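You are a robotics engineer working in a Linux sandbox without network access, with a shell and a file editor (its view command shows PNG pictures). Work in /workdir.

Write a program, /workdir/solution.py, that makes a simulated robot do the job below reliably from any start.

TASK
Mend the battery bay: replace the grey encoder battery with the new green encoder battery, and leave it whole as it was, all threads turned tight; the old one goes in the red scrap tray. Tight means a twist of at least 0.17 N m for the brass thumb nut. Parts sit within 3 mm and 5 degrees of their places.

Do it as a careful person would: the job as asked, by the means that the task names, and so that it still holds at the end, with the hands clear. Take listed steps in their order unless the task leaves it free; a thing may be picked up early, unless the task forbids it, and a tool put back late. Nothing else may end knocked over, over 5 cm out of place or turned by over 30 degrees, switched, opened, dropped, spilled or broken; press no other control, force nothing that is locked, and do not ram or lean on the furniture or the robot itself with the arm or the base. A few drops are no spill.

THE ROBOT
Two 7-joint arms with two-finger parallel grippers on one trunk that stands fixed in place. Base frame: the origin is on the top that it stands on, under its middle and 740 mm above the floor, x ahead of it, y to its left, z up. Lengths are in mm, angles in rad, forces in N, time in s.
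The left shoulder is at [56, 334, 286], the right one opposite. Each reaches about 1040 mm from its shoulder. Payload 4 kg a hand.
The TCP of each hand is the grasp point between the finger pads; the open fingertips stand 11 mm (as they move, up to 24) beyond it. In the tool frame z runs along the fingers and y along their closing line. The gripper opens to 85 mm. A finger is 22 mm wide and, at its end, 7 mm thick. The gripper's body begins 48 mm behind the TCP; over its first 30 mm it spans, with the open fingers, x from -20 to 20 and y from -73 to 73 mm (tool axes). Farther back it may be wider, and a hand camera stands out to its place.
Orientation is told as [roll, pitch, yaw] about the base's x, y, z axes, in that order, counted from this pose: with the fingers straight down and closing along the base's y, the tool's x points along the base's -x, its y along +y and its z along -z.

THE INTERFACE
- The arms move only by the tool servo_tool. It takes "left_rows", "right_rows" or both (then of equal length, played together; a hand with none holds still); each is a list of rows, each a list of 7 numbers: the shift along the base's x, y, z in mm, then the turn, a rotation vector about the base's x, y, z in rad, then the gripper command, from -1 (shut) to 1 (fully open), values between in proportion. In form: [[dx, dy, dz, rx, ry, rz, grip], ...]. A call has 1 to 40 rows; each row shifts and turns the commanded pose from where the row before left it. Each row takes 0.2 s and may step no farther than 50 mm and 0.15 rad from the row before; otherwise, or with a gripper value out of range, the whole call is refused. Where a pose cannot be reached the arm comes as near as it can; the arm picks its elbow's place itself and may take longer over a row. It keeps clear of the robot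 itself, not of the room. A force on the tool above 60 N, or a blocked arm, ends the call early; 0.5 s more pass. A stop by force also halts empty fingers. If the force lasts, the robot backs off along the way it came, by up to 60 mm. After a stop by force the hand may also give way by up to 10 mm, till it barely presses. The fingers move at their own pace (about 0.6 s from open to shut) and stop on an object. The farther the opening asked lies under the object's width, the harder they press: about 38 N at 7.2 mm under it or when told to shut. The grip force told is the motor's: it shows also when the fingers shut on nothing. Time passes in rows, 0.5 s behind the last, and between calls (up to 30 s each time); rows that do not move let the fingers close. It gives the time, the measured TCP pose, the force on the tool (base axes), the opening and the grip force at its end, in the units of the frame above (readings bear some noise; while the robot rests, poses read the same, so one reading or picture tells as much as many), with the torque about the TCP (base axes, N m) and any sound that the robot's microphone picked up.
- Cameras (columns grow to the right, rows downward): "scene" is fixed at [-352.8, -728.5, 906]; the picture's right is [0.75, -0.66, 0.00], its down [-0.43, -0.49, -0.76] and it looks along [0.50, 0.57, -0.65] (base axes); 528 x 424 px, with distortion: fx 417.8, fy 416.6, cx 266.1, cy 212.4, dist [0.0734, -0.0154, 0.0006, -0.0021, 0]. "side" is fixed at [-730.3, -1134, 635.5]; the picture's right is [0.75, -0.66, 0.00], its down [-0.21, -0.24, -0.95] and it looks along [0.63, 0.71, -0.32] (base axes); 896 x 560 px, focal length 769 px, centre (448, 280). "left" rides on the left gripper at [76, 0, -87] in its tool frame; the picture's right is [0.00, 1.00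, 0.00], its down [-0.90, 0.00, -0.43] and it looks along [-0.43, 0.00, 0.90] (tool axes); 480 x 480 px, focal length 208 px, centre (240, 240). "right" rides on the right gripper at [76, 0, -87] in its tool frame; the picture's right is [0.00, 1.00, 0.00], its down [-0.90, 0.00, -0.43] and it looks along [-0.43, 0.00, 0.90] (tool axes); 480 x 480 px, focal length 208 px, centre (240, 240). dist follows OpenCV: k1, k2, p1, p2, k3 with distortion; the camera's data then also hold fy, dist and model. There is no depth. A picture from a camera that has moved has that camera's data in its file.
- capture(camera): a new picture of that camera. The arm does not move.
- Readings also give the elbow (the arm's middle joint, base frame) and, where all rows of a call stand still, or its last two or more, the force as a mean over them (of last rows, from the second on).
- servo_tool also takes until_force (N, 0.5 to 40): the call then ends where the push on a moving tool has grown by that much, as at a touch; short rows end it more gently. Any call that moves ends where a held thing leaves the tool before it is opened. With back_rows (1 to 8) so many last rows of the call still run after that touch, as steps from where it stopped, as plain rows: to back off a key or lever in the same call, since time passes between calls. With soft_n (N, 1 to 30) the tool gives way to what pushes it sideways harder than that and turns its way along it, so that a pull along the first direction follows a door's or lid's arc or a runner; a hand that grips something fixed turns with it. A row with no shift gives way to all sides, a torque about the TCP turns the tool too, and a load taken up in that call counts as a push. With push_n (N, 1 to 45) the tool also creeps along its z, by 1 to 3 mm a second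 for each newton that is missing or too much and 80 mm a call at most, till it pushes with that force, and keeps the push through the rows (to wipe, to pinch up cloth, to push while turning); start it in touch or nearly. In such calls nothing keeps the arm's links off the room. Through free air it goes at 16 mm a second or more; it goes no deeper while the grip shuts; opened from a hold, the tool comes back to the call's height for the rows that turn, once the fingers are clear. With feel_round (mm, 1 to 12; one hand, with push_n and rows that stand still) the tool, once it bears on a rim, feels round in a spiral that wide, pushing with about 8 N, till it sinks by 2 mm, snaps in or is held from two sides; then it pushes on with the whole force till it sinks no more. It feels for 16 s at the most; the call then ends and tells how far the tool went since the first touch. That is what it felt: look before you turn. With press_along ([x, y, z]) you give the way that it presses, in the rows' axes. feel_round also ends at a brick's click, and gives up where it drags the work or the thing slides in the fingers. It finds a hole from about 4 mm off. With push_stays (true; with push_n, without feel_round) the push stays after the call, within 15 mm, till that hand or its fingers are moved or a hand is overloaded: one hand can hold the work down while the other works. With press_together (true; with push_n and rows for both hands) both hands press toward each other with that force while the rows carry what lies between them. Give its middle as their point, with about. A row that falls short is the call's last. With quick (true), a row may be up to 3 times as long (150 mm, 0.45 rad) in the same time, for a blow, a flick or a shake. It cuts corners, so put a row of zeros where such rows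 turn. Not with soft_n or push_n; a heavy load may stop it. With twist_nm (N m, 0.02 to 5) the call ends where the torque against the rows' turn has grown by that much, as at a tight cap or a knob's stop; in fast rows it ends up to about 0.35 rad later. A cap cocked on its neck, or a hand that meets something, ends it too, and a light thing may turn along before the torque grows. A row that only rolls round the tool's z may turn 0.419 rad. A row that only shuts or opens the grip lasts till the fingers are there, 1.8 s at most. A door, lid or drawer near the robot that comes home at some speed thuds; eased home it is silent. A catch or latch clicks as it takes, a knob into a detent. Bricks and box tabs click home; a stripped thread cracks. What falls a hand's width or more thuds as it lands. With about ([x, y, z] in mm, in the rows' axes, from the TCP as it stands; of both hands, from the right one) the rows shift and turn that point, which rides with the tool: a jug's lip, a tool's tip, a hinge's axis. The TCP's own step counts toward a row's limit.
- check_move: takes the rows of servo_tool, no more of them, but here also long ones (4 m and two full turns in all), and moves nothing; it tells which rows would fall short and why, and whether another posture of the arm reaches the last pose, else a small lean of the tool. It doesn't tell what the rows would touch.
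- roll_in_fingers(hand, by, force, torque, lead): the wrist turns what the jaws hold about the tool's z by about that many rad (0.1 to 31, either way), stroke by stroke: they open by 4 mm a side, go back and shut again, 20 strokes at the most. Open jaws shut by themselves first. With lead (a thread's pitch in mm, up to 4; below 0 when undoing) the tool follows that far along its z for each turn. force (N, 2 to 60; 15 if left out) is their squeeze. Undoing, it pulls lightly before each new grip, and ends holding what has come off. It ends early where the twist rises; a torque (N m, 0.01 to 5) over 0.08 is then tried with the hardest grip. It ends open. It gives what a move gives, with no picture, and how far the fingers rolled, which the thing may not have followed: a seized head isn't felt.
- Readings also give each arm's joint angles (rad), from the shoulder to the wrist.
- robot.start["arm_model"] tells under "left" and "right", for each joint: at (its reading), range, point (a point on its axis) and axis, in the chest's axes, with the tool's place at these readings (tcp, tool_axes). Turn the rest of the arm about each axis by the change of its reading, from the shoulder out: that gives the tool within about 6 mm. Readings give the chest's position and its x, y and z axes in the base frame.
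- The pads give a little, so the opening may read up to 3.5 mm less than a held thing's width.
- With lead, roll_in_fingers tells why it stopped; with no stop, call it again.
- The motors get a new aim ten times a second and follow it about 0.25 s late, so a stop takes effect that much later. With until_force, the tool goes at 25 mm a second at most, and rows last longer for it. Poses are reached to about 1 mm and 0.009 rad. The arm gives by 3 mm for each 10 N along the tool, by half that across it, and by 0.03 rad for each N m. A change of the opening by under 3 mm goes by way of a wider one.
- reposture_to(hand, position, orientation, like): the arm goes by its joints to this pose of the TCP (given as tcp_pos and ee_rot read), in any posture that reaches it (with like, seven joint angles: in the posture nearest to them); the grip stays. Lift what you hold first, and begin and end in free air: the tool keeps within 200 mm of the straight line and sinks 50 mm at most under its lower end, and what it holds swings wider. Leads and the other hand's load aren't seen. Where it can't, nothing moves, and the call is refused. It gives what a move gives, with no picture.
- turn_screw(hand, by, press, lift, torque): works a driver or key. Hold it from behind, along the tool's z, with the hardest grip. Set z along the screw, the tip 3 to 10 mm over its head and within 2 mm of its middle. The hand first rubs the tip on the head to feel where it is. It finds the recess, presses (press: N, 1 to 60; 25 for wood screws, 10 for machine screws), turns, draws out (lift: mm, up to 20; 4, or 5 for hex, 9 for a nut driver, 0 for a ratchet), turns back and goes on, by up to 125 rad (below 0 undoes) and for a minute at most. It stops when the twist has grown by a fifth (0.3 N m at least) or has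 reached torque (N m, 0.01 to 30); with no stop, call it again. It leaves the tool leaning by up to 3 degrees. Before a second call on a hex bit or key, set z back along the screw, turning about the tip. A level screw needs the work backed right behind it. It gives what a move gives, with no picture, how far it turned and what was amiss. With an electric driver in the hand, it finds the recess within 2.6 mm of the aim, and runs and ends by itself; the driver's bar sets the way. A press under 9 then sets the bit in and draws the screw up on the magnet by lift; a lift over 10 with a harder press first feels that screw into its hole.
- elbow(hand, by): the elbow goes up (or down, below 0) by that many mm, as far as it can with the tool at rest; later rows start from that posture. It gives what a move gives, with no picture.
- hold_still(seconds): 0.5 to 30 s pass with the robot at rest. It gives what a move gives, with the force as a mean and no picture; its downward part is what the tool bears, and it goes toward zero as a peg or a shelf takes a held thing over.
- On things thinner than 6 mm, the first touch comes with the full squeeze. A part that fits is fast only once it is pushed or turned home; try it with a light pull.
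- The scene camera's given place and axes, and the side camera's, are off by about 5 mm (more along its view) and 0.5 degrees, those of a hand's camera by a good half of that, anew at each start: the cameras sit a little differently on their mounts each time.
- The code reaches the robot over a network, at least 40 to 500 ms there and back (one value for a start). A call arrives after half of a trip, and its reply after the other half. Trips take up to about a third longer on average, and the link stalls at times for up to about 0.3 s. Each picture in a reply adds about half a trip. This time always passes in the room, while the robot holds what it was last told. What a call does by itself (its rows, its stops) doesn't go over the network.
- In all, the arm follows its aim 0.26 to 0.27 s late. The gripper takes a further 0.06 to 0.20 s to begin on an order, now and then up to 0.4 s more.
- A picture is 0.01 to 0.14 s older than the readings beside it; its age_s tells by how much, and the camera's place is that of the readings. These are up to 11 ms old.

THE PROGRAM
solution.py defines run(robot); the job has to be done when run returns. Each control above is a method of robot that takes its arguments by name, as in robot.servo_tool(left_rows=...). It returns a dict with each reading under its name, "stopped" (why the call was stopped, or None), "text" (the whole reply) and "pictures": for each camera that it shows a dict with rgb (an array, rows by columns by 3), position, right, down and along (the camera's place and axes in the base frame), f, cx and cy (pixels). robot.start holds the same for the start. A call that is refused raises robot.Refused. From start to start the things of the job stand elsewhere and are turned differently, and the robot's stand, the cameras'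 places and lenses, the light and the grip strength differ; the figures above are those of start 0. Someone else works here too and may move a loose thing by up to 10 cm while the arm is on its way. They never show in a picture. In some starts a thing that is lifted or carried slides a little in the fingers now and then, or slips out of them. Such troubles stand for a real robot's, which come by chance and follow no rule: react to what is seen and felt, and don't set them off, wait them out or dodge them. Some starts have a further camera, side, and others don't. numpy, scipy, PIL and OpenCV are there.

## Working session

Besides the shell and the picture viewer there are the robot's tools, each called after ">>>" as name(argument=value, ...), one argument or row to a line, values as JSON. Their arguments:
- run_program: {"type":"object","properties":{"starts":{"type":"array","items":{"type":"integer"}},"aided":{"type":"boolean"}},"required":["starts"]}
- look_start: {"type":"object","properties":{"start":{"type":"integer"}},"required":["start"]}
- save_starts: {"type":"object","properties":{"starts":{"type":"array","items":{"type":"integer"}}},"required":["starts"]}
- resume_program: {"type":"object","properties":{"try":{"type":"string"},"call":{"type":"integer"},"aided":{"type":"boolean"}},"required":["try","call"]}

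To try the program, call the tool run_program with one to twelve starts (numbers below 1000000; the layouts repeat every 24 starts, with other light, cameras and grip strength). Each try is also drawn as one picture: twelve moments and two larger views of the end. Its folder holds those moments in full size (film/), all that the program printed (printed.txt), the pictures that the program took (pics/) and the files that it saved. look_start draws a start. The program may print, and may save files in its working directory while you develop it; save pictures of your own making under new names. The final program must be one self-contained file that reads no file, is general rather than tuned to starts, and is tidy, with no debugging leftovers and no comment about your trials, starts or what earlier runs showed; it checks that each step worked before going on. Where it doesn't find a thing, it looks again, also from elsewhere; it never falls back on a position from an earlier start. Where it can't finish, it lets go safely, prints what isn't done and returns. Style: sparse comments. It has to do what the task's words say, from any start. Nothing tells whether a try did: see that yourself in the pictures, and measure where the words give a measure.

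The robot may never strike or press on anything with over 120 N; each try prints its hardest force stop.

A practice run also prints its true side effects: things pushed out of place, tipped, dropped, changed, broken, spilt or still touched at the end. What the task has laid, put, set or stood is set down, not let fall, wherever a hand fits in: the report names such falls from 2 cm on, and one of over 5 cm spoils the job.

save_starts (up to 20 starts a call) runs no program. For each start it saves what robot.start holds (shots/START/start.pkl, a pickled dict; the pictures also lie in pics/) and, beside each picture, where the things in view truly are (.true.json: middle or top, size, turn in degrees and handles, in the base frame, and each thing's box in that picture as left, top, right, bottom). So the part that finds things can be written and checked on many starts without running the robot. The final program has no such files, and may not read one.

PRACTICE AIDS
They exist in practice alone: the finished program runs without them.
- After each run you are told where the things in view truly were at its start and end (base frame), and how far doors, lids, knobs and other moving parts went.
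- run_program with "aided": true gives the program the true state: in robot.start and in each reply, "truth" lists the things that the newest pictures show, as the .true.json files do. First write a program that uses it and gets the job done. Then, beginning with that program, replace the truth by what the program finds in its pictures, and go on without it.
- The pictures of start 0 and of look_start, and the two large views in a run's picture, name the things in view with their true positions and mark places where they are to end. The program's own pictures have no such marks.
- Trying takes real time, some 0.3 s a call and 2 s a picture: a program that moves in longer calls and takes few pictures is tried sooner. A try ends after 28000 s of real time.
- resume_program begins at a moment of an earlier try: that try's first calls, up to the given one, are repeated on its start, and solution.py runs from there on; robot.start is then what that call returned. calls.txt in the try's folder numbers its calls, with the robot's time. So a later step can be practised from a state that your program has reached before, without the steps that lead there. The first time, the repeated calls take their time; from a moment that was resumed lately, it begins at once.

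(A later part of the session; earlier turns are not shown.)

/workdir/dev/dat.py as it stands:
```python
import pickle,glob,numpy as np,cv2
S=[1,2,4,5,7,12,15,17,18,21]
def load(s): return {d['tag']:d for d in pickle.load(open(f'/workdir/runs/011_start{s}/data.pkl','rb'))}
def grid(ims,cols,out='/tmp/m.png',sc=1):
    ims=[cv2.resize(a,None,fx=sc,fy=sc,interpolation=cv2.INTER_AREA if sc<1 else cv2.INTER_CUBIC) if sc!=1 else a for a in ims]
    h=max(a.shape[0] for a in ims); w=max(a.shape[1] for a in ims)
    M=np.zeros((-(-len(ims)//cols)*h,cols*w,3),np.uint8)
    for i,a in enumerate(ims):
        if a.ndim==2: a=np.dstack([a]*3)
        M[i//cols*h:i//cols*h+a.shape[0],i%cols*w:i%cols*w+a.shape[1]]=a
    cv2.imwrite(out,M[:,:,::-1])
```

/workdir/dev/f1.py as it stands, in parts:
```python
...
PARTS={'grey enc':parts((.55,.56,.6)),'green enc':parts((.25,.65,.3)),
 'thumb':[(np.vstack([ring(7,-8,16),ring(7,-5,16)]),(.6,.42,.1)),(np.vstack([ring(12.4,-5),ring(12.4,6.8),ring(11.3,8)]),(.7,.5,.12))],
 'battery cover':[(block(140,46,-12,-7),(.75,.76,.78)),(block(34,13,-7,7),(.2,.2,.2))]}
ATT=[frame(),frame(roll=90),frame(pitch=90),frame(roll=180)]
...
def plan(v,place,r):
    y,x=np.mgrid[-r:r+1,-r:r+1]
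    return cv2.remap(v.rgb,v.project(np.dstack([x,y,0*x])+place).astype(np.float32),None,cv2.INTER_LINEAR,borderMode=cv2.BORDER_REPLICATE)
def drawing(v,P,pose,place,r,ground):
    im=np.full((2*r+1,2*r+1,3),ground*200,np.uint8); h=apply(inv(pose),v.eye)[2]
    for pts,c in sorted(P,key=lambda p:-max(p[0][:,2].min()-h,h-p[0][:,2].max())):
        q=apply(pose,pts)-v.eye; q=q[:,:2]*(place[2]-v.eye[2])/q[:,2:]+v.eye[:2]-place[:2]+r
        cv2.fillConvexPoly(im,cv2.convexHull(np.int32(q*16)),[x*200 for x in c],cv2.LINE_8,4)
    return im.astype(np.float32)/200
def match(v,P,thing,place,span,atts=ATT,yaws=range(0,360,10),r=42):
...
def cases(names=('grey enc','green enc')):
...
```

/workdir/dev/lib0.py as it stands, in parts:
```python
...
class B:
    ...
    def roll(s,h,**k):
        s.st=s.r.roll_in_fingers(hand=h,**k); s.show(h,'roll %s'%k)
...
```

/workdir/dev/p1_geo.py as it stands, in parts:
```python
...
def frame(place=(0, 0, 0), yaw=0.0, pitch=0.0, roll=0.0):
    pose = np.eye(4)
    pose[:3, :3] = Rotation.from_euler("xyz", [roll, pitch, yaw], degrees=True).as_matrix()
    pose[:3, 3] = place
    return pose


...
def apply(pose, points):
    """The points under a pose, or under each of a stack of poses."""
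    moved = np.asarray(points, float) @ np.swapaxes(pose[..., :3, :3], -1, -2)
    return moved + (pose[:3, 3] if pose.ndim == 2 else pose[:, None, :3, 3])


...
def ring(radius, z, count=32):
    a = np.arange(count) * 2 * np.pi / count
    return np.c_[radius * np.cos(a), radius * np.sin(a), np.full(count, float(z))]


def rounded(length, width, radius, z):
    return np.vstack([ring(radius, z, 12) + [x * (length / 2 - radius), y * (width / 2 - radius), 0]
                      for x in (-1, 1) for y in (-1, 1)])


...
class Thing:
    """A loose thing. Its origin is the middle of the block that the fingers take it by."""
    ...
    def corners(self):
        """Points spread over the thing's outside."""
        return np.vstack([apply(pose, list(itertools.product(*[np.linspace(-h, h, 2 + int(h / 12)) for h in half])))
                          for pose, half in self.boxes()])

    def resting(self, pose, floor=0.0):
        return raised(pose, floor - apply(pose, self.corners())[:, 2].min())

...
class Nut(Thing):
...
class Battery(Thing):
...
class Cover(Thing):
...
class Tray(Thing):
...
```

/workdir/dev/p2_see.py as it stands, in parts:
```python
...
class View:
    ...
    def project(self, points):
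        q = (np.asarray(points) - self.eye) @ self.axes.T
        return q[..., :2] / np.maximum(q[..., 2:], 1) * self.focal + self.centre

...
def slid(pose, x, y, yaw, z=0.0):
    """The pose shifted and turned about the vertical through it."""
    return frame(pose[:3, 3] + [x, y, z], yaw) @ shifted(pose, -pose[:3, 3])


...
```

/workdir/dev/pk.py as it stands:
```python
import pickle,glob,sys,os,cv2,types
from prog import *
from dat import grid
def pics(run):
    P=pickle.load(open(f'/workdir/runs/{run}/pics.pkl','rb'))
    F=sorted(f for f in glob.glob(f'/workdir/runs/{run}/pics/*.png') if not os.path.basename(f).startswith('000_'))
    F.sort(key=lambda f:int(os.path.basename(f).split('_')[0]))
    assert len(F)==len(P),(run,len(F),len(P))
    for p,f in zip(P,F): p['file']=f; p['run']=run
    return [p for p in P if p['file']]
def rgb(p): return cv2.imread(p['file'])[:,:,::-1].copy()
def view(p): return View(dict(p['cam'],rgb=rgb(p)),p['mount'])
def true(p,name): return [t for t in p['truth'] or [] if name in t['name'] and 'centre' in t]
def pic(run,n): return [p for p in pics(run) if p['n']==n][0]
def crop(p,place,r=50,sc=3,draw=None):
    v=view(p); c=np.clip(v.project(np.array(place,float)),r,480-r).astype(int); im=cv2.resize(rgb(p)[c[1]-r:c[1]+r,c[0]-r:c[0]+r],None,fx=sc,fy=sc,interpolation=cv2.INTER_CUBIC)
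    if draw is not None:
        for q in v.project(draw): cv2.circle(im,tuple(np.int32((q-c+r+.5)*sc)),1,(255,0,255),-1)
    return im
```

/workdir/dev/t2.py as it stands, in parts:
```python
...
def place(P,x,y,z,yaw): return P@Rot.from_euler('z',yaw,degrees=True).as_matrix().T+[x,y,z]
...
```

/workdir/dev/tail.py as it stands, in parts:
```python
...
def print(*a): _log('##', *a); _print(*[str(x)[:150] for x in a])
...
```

```bash
cd /workdir/dev; cat > f2.py <<'E'
from f1 import *
B=Battery('b',None); ims=[]
for i,(p,v,nm,t,c) in enumerate(cases()):
    ta=0 if t['tilt']<45 else 3 if t['tilt']>135 else 1 if c[2]<22 else 2
    if ta==0 and i%3: continue
    if ta==1 and i%2: continue
    o=match(v,PARTS[nm],B,np.r_[c[:2],0],6,[ATT[ta]],range(0,360,4))[0]; pose=o[2]; c=pose[:3,3]
    im=plan(v,c,42); lab=drawing(v,[(q,((k+1)*.25,)*3) for k,(q,_) in enumerate(PARTS[nm])],pose,c,42,np.zeros(3))[...,0]*4
    s=''
    for k in range(4):
        m=cv2.erode((abs(lab-k)<.1).astype(np.uint8),np.ones((3,3)))>0
        s+=' '+(','.join(f'{x*100:.0f}' for x in np.median(im[m],0)) if m.sum()>10 else '-').ljust(12)
    print(p['run'][9:].ljust(2),nm[:5],ta,s)
    big=cv2.resize(np.clip(im*190,0,255).astype(np.uint8),None,fx=3,fy=3,interpolation=cv2.INTER_CUBIC); L=cv2.resize(lab,None,fx=3,fy=3,interpolation=0)
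    big[(L!=np.roll(L,1,0))|(L!=np.roll(L,1,1))]=(255,0,255); 
    if ta or len(ims)<4: ims.append(big)
grid(ims[:18],6)
E
python3 f2.py
```

```text
3  green 0  89,89,91     12,13,12     27,56,34     132,134,136 
3  grey  0  81,81,80     -            59,60,62     106,107,106 
3  grey  0  95,95,95     -            67,68,71     120,122,123 
13 green 0  87,87,86     -            34,66,39     110,111,110 
13 grey  0  63,66,62     -            56,56,58     101,102,102 
13 green 1  78,78,76     20,21,21     27,61,34     63,62,61    
9  green 0  102,102,103  22,22,20     31,58,36     123,124,125 
9  grey  1  78,78,78     17,17,17     60,61,63     83,83,84    
9  grey  1  80,79,78     25,24,25     64,66,68     50,50,48    
9  grey  3  102,102,103  43,43,45     41,41,40     -           
9  grey  3  97,98,98     29,29,30     49,49,49     -           
9  grey  2  108,108,108  37,37,37     54,54,54     -           
9  grey  2  101,101,101  31,31,31     60,61,63     -           
9  grey  2  88,87,86     21,20,20     95,96,99     -           
9  green 3  100,101,101  42,42,43     30,39,30     -           
14 green 0  100,101,101  11,11,10     33,60,39     118,120,120 
14 grey  3  88,74,73     33,34,35     -            -           
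14 grey  3  99,86,86     44,45,47     84,85,84     -           
14 grey  0  89,89,89     -            64,66,67     115,116,117 
14 green 1  96,96,96     32,33,33     37,79,46     58,58,56    
14 green 1  97,98,98     28,28,29     37,79,46     -           
3  green 0  68,69,68     -            26,52,33     81,81,80    
3  green 0  97,97,98     -            34,68,42     115,117,118 
3  green 1  98,99,99     38,39,41     40,79,49     -           
4  grey  0  71,24,22     -            69,69,71     126,127,127 
```

View /tmp/m.png

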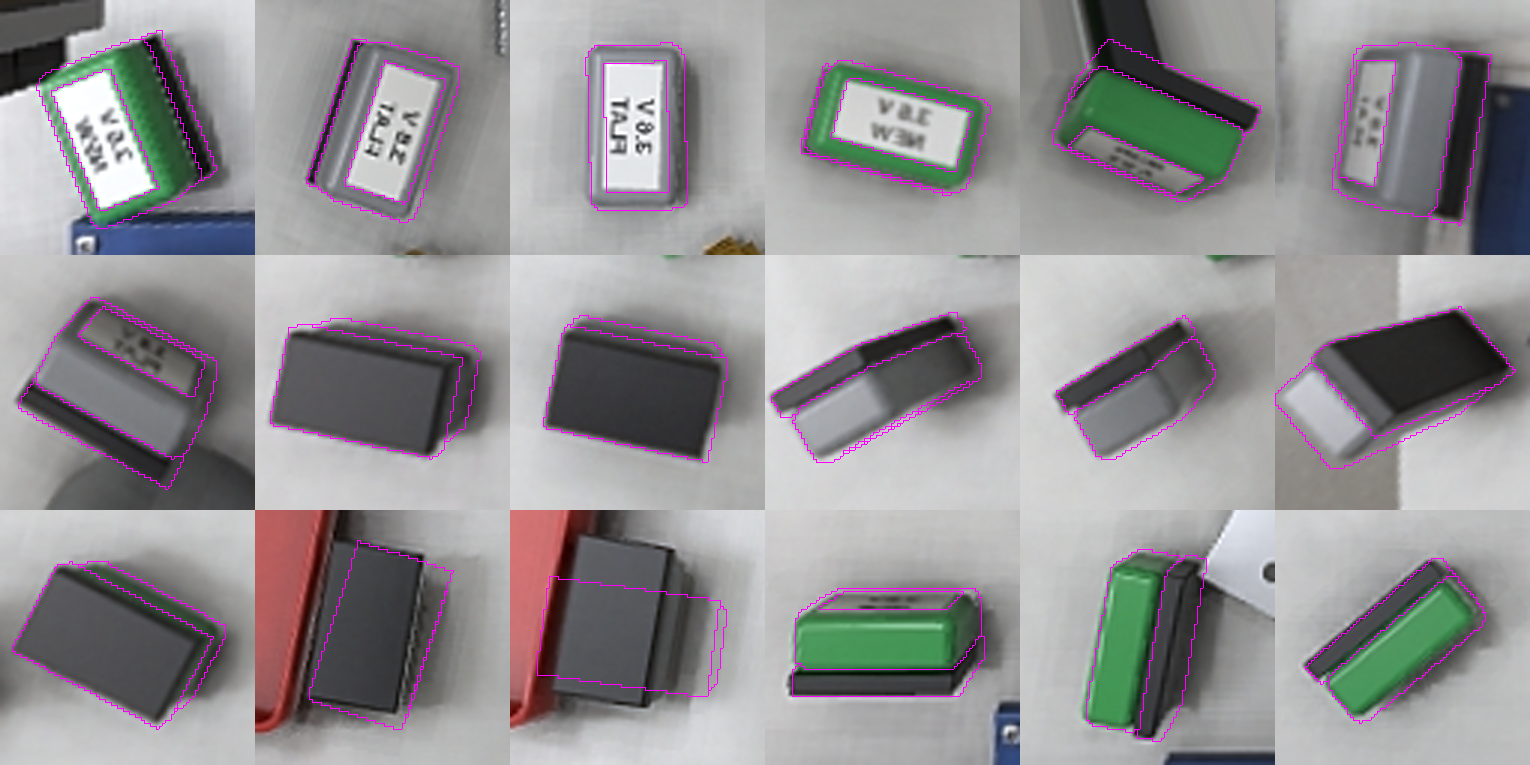

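```bash
cd /workdir/dev; cat > f3.py <<'E'
from pk import *
from f1 import cases
from scipy.optimize import minimize
import time
BLACK,WHITE=(.3,.3,.3),(1.15,1.15,1.15)
def slab(l,w,z0,z1,r=0.0): return np.vstack([rounded(l,w,r,z0),rounded(l,w,r,z1)])
SHELL=np.vstack([slab(46,24,-6,12.5),slab(50,28,-5,11.6,2),slab(52,30,-3,9.5,3)])
def parts(c): return [(slab(52,30,-12.5,-6),BLACK),(SHELL,c),(slab(40,19,12.5,12.6),WHITE)]
TH={'grey enc':Battery('o',None),'green enc':Battery('n',None),'thumb':Nut('n',1),'battery cover':Cover('c'),'red scrap':Tray('t')}
TH['grey enc'].parts=parts((.64,.65,.68)); TH['green enc'].parts=parts((.34,.68,.42))
Nut.parts=[(np.vstack([ring(7,-8),ring(7,-5)]),(.7,.5,.15)),(np.vstack([ring(12.4,-5),ring(12.4,6.8),ring(11.3,8)]),(.8,.6,.2)),(ring(3,8.1),(.25,.2,.08))]
Cover.parts=[(slab(140,46,-12,-7),(.8,.81,.84)),(ring(3.6,-7)+[56,0,0],(.4,.4,.4)),(ring(3.6,-7)-[56,0,0],(.4,.4,.4)),(slab(34,13,-6.9,7),(.2,.2,.2))]
Tray.parts=[(slab(120,110,-11,11.5,9),(.7,.22,.2))]
Battery.attitudes=[frame(),frame(roll=90),frame(pitch=90),frame(roll=180)]; Nut.attitudes=Battery.attitudes[:2]; Thing.attitudes=[frame()]
K=dict(w=0.3,c=0.5,shade=.6)
def levels(rgb): return np.log(np.asarray(rgb,np.float32)+0.15)
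def relief(rgb):
    level=cv2.GaussianBlur(levels(rgb),(0,0),1.0)
    g=cv2.merge([cv2.Sobel(level,cv2.CV_32F,*o) for o in ((1,0),(0,1))])
    return g/(np.sqrt(np.einsum('ijk,ijk->ij',g,g))[...,None]+K['c'])
def likeness(rgb,colour):
    own=levels(colour); miss=levels(rgb)-own
    return np.exp(-(miss.mean(-1)/0.5)**4-(miss.std(-1)/(0.06+0.5*own.std()))**2)
class Patch:
    def __init__(s,view,thing,floor,span,pitch):
        s.view,s.thing,s.pitch=view,thing,pitch
        s.place=floor+[0,0,thing.half[2]]
        slant=norm((s.place-view.eye)[:2])/(view.eye[2]-s.place[2])
        s.r=int((norm(thing.corners(),axis=1).max()+min(slant,1.5)*15)/pitch)+4; s.span=int(span/pitch); n=s.r+s.span
        y,x=np.mgrid[-n:n+1,-n:n+1]*pitch
        s.points=np.dstack([x,y,0*x])+s.place
        s.rgb=rgb=cv2.remap(view.rgb,view.project(s.points).astype(np.float32),None,cv2.INTER_LINEAR,borderMode=cv2.BORDER_REPLICATE)
        s.ground=np.median(rgb[np.hypot(x,y)<s.r*pitch*1.2],0)
        s.features=np.dstack([relief(rgb)]+[likeness(rgb,np.multiply(c,.85))-0.4*likeness(rgb,s.ground)-0.3 for _,c in thing.parts])
    def sketch(s,pose):
        eye=s.view.eye; n=2*s.r+1; up=3
        paint=np.full((n*up,n*up,3),s.ground,np.float32); cover=np.zeros((n*up,n*up,len(s.thing.parts)),np.float32)
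        h=apply(inv(pose),eye)[2]
        for i,(pts,c) in sorted(enumerate(s.thing.parts),key=lambda p:-max(p[1][0][:,2].min()-h,h-p[1][0][:,2].max())):
            q=apply(pose,pts)-eye; z=q[:,2]; q=(q[:,:2]*(s.place[2]-eye[2])/q[:,2:]+eye[:2]-s.place[:2])/s.pitch+s.r
            q=np.int32((q*up+(up-1)/2)*16)
            cv2.fillConvexPoly(cover,cv2.convexHull(q),np.eye(4)[i].tolist(),shift=4)
            cv2.fillConvexPoly(paint,cv2.convexHull(q),[x*K['shade'] for x in c],shift=4)
            cv2.fillConvexPoly(paint,cv2.convexHull(q[z>z.max()-1.5]),c,shift=4)
        paint,cover=(cv2.resize(a,(n,n),interpolation=cv2.INTER_AREA) for a in (paint,cover))
        s.paint=paint
        R=relief(paint); W=K['w']*s.pitch*0.25
        return np.dstack([R,cover*W]),(R*R).sum()+W*0.7*cover.sum()
    def scan(s,pose):
        T,e=s.sketch(pose)
        return cv2.matchTemplate(s.features,T,cv2.TM_CCORR)/e,e
def coarse(v,thing,floor,span):
    P=Patch(v,thing,floor,span,2.0); out=[]
    for a in thing.attitudes:
        p0=thing.resting(frame(floor)@a,floor[2]); c=[]
        for yaw in range(0,360,15):
            p=slid(p0,0,0,yaw); s,e=P.scan(p); _,m,_,at=cv2.minMaxLoc(s)
            c.append((m*np.sqrt(e),m,slid(p,(at[0]-P.span)*2,(at[1]-P.span)*2,0)))
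        out.append(max(c,key=lambda k:k[0]))
    return out
def fine(v,thing,pose,z):
    P=Patch(v,thing,np.r_[pose[:2,3],z],0,1.0)
    def sc(x):
        T,e=P.sketch(slid(pose,*x)); m=np.vdot(T,P.features)/e; return m*np.sqrt(e),m
    r=minimize(lambda x:-sc(x)[0],np.zeros(3),method='Nelder-Mead',options=dict(initial_simplex=np.vstack([np.zeros(3),np.diag([1.5,1.5,4])]),xatol=.2,fatol=1))
    return (*sc(r.x),slid(pose,*r.x))
if __name__=='__main__':
    n=0
    for p,v,nm,t,c in cases():
        t0=time.time(); o=coarse(v,TH[nm],np.r_[c[:2]+[7,-9],0],25); t1=time.time(); f=[fine(v,TH[nm],x[2],0) for x in o]
        ta=0 if t['tilt']<45 else 3 if t['tilt']>135 else 1 if c[2]<22 else 2
        k=int(np.argmax([x[0] for x in f])); e=f[k][2][:3,3]-c; n+=1
        if ta or n%4==0 or k: print(p['run'][9:],p['n'],nm[:5],ta,k,'OK' if ta==k else 'XX',*[f'{x[0]:.1f}' for x in f],'|',*[f'{x[1]:.2f}' for x in f],e[:2].round(1),f'{o[ta][1]:.2f} {t1-t0:.1f}s {time.time()-t1:.1f}s')
E
python3 f3.py
```

```text
3 259 grey  0 0 OK 23.2 10.6 9.4 3.3 | 0.79 0.39 0.37 0.13 [ 0.6 -0.2] 0.78 0.4s 0.2s
3 309 grey  0 0 OK 26.0 17.8 12.8 9.0 | 0.83 0.62 0.49 0.34 [1.  0.5] 0.72 0.4s 0.2s
13 237 grey  0 0 OK 22.9 12.7 12.0 9.4 | 0.73 0.46 0.39 0.33 [-0.7  0.3] 0.70 0.4s 0.3s
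13 294 green 1 1 OK 8.8 20.2 14.6 13.5 | 0.27 0.77 0.62 0.54 [-0.9  0.8] 0.86 0.4s 0.2s
13 298 green 1 1 OK 11.7 26.7 11.1 11.5 | 0.32 0.71 0.34 0.36 [-0.3  1.4] 0.67 0.5s 0.3s
13 316 green 1 1 OK 7.9 23.4 10.6 12.0 | 0.23 0.75 0.35 0.41 [-2.5  1.3] 0.71 0.5s 0.3s
9 226 grey  1 1 OK 6.3 21.8 10.3 13.0 | 0.22 0.77 0.39 0.49 [-1.8 -1.7] 0.68 0.4s 0.3s
9 230 grey  1 1 OK 9.6 21.7 8.2 14.4 | 0.31 0.69 0.29 0.50 [-0.5 -0. ] 0.64 0.4s 0.3s
9 253 grey  1 1 OK 10.6 23.0 12.5 7.9 | 0.34 0.72 0.41 0.28 [ 0.7 -0. ] 0.79 0.4s 0.3s
9 257 grey  1 1 OK 9.2 23.1 9.6 11.3 | 0.30 0.74 0.33 0.40 [ 0.9 -1.1] 0.81 0.4s 0.3s
9 280 grey  3 3 OK 14.2 19.5 16.1 24.0 | 0.43 0.64 0.53 0.78 [0.2 1.2] 0.86 0.4s 0.2s
9 283 grey  3 3 OK 10.5 15.3 13.3 25.0 | 0.34 0.53 0.50 0.88 [0.4 0.3] 0.95 0.4s 0.2s
9 299 grey  2 2 OK 13.6 22.4 23.5 17.0 | 0.43 0.75 0.81 0.58 [0.9 1.1] 0.83 0.4s 0.2s
9 303 grey  2 2 OK 7.8 17.5 19.2 15.0 | 0.26 0.65 0.74 0.56 [ 1.8 -0.5] 0.86 0.4s 0.2s
9 384 grey  2 2 OK 10.2 12.5 25.3 17.4 | 0.32 0.40 0.82 0.60 [-0.7  1.5] 0.78 0.4s 0.3s
9 384 green 3 3 OK 13.1 16.1 13.3 22.2 | 0.38 0.53 0.46 0.74 [-0.6  1.1] 0.81 0.4s 0.3s
14 258 grey  3 3 OK 6.8 11.0 10.2 12.5 | 0.24 0.47 0.49 0.60 [9.9 3. ] 0.64 0.4s 0.2s
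14 262 grey  3 2 XX 11.6 12.9 13.0 10.9 | 0.40 0.49 0.54 0.44 [7.5 9.8] 0.55 0.4s 0.3s
14 433 green 1 1 OK 9.6 24.3 15.0 12.9 | 0.28 0.78 0.50 0.43 [ 0.4 -1.4] 0.90 0.4s 0.2s
14 436 green 1 1 OK 9.5 24.1 12.4 14.8 | 0.29 0.83 0.45 0.53 [-1. -1.] 0.90 0.4s 0.2s
14 456 green 1 1 OK 9.4 16.2 12.7 14.5 | 0.28 0.57 0.47 0.54 [ 1.6 -0.7] 0.81 0.4s 0.2s
14 460 green 1 1 OK 8.6 23.3 11.7 13.0 | 0.26 0.81 0.43 0.48 [-2.3 -0.2] 0.83 0.4s 0.2s
3 49 green 0 0 OK 22.6 8.4 11.8 5.6 | 0.72 0.31 0.43 0.25 [0.7 0.2] 0.72 0.4s 0.2s
3 82 green 0 0 OK 27.1 10.4 12.2 9.6 | 0.83 0.37 0.47 0.36 [ 0.5 -0.5] 0.74 0.4s 0.2s
3 94 green 1 1 OK 9.8 20.5 16.3 15.9 | 0.32 0.77 0.68 0.62 [0.5 1.2] 0.78 0.3s 0.2s
3 103 green 1 1 OK 8.6 21.3 17.3 14.5 | 0.27 0.76 0.67 0.53 [1.9 0.1] 0.79 0.4s 0.2s
4 126 green 0 0 OK 27.9 14.9 12.2 10.0 | 0.78 0.47 0.40 0.32 [0.8 0.6] 0.70 0.4s 0.3s
```

```bash
cd /workdir/dev; cat > f4.py <<'E'
from f3 import *
ims=[]
for p,v,nm,t,c in cases():
    if (p['run'][9:],p['n']) not in [('14',258),('14',262),('14',456),('3',103)]: continue
    ta=0 if t['tilt']<45 else 3 if t['tilt']>135 else 1 if c[2]<22 else 2
    o=coarse(v,TH[nm],np.r_[c[:2]+[7,-9],0],25); f=fine(v,TH[nm],o[ta][2],0); print(t,f[2][:3,3],v.eye)
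    P=Patch(v,TH[nm],np.r_[c[:2],0],0,1.0); P.sketch(f[2])
    ims+=[np.clip(a*190,0,255).astype(np.uint8) for a in (P.rgb,P.paint,P.features[...,6:]*.8+.6)]
grid(ims,6,sc=2.5)
E
python3 f4.py
```

```text
{'name': 'grey encoder battery', 'centre': [95.0, 177.0, 13.0], 'size': [52.0, 30.0, 25.0], 'yaw': -80.0, 'tilt': 180, 'foot_top_z': [0.0, 25.0]} [104.94575642 179.98054616  12.5       ] [118.65917424 194.62178603 254.99341842]
{'name': 'grey encoder battery', 'centre': [95.0, 177.0, 13.0], 'size': [52.0, 30.0, 25.0], 'yaw': -80.0, 'tilt': 180, 'foot_top_z': [0.0, 25.0]} [ 97.36521269 190.86971393  12.5       ] [167.81462321 188.06492799 237.38937687]
{'name': 'green encoder battery', 'centre': [52.0, -132.0, 15.0], 'size': [52.0, 30.0, 25.0], 'yaw': -79.0, 'tilt': 90, 'foot_top_z': [0.0, 30.0]} [  53.59153431 -132.68348926   15.        ] [ 111.97221716 -199.38065645  257.43500737]
{'name': 'green encoder battery', 'centre': [89.0, -169.0, 15.0], 'size': [52.0, 30.0, 25.0], 'yaw': -40.0, 'tilt': 90, 'foot_top_z': [0.0, 30.0]} [  90.85321363 -168.92620029   15.        ] [ 148.86311946 -214.573096    237.4571335 ]
```

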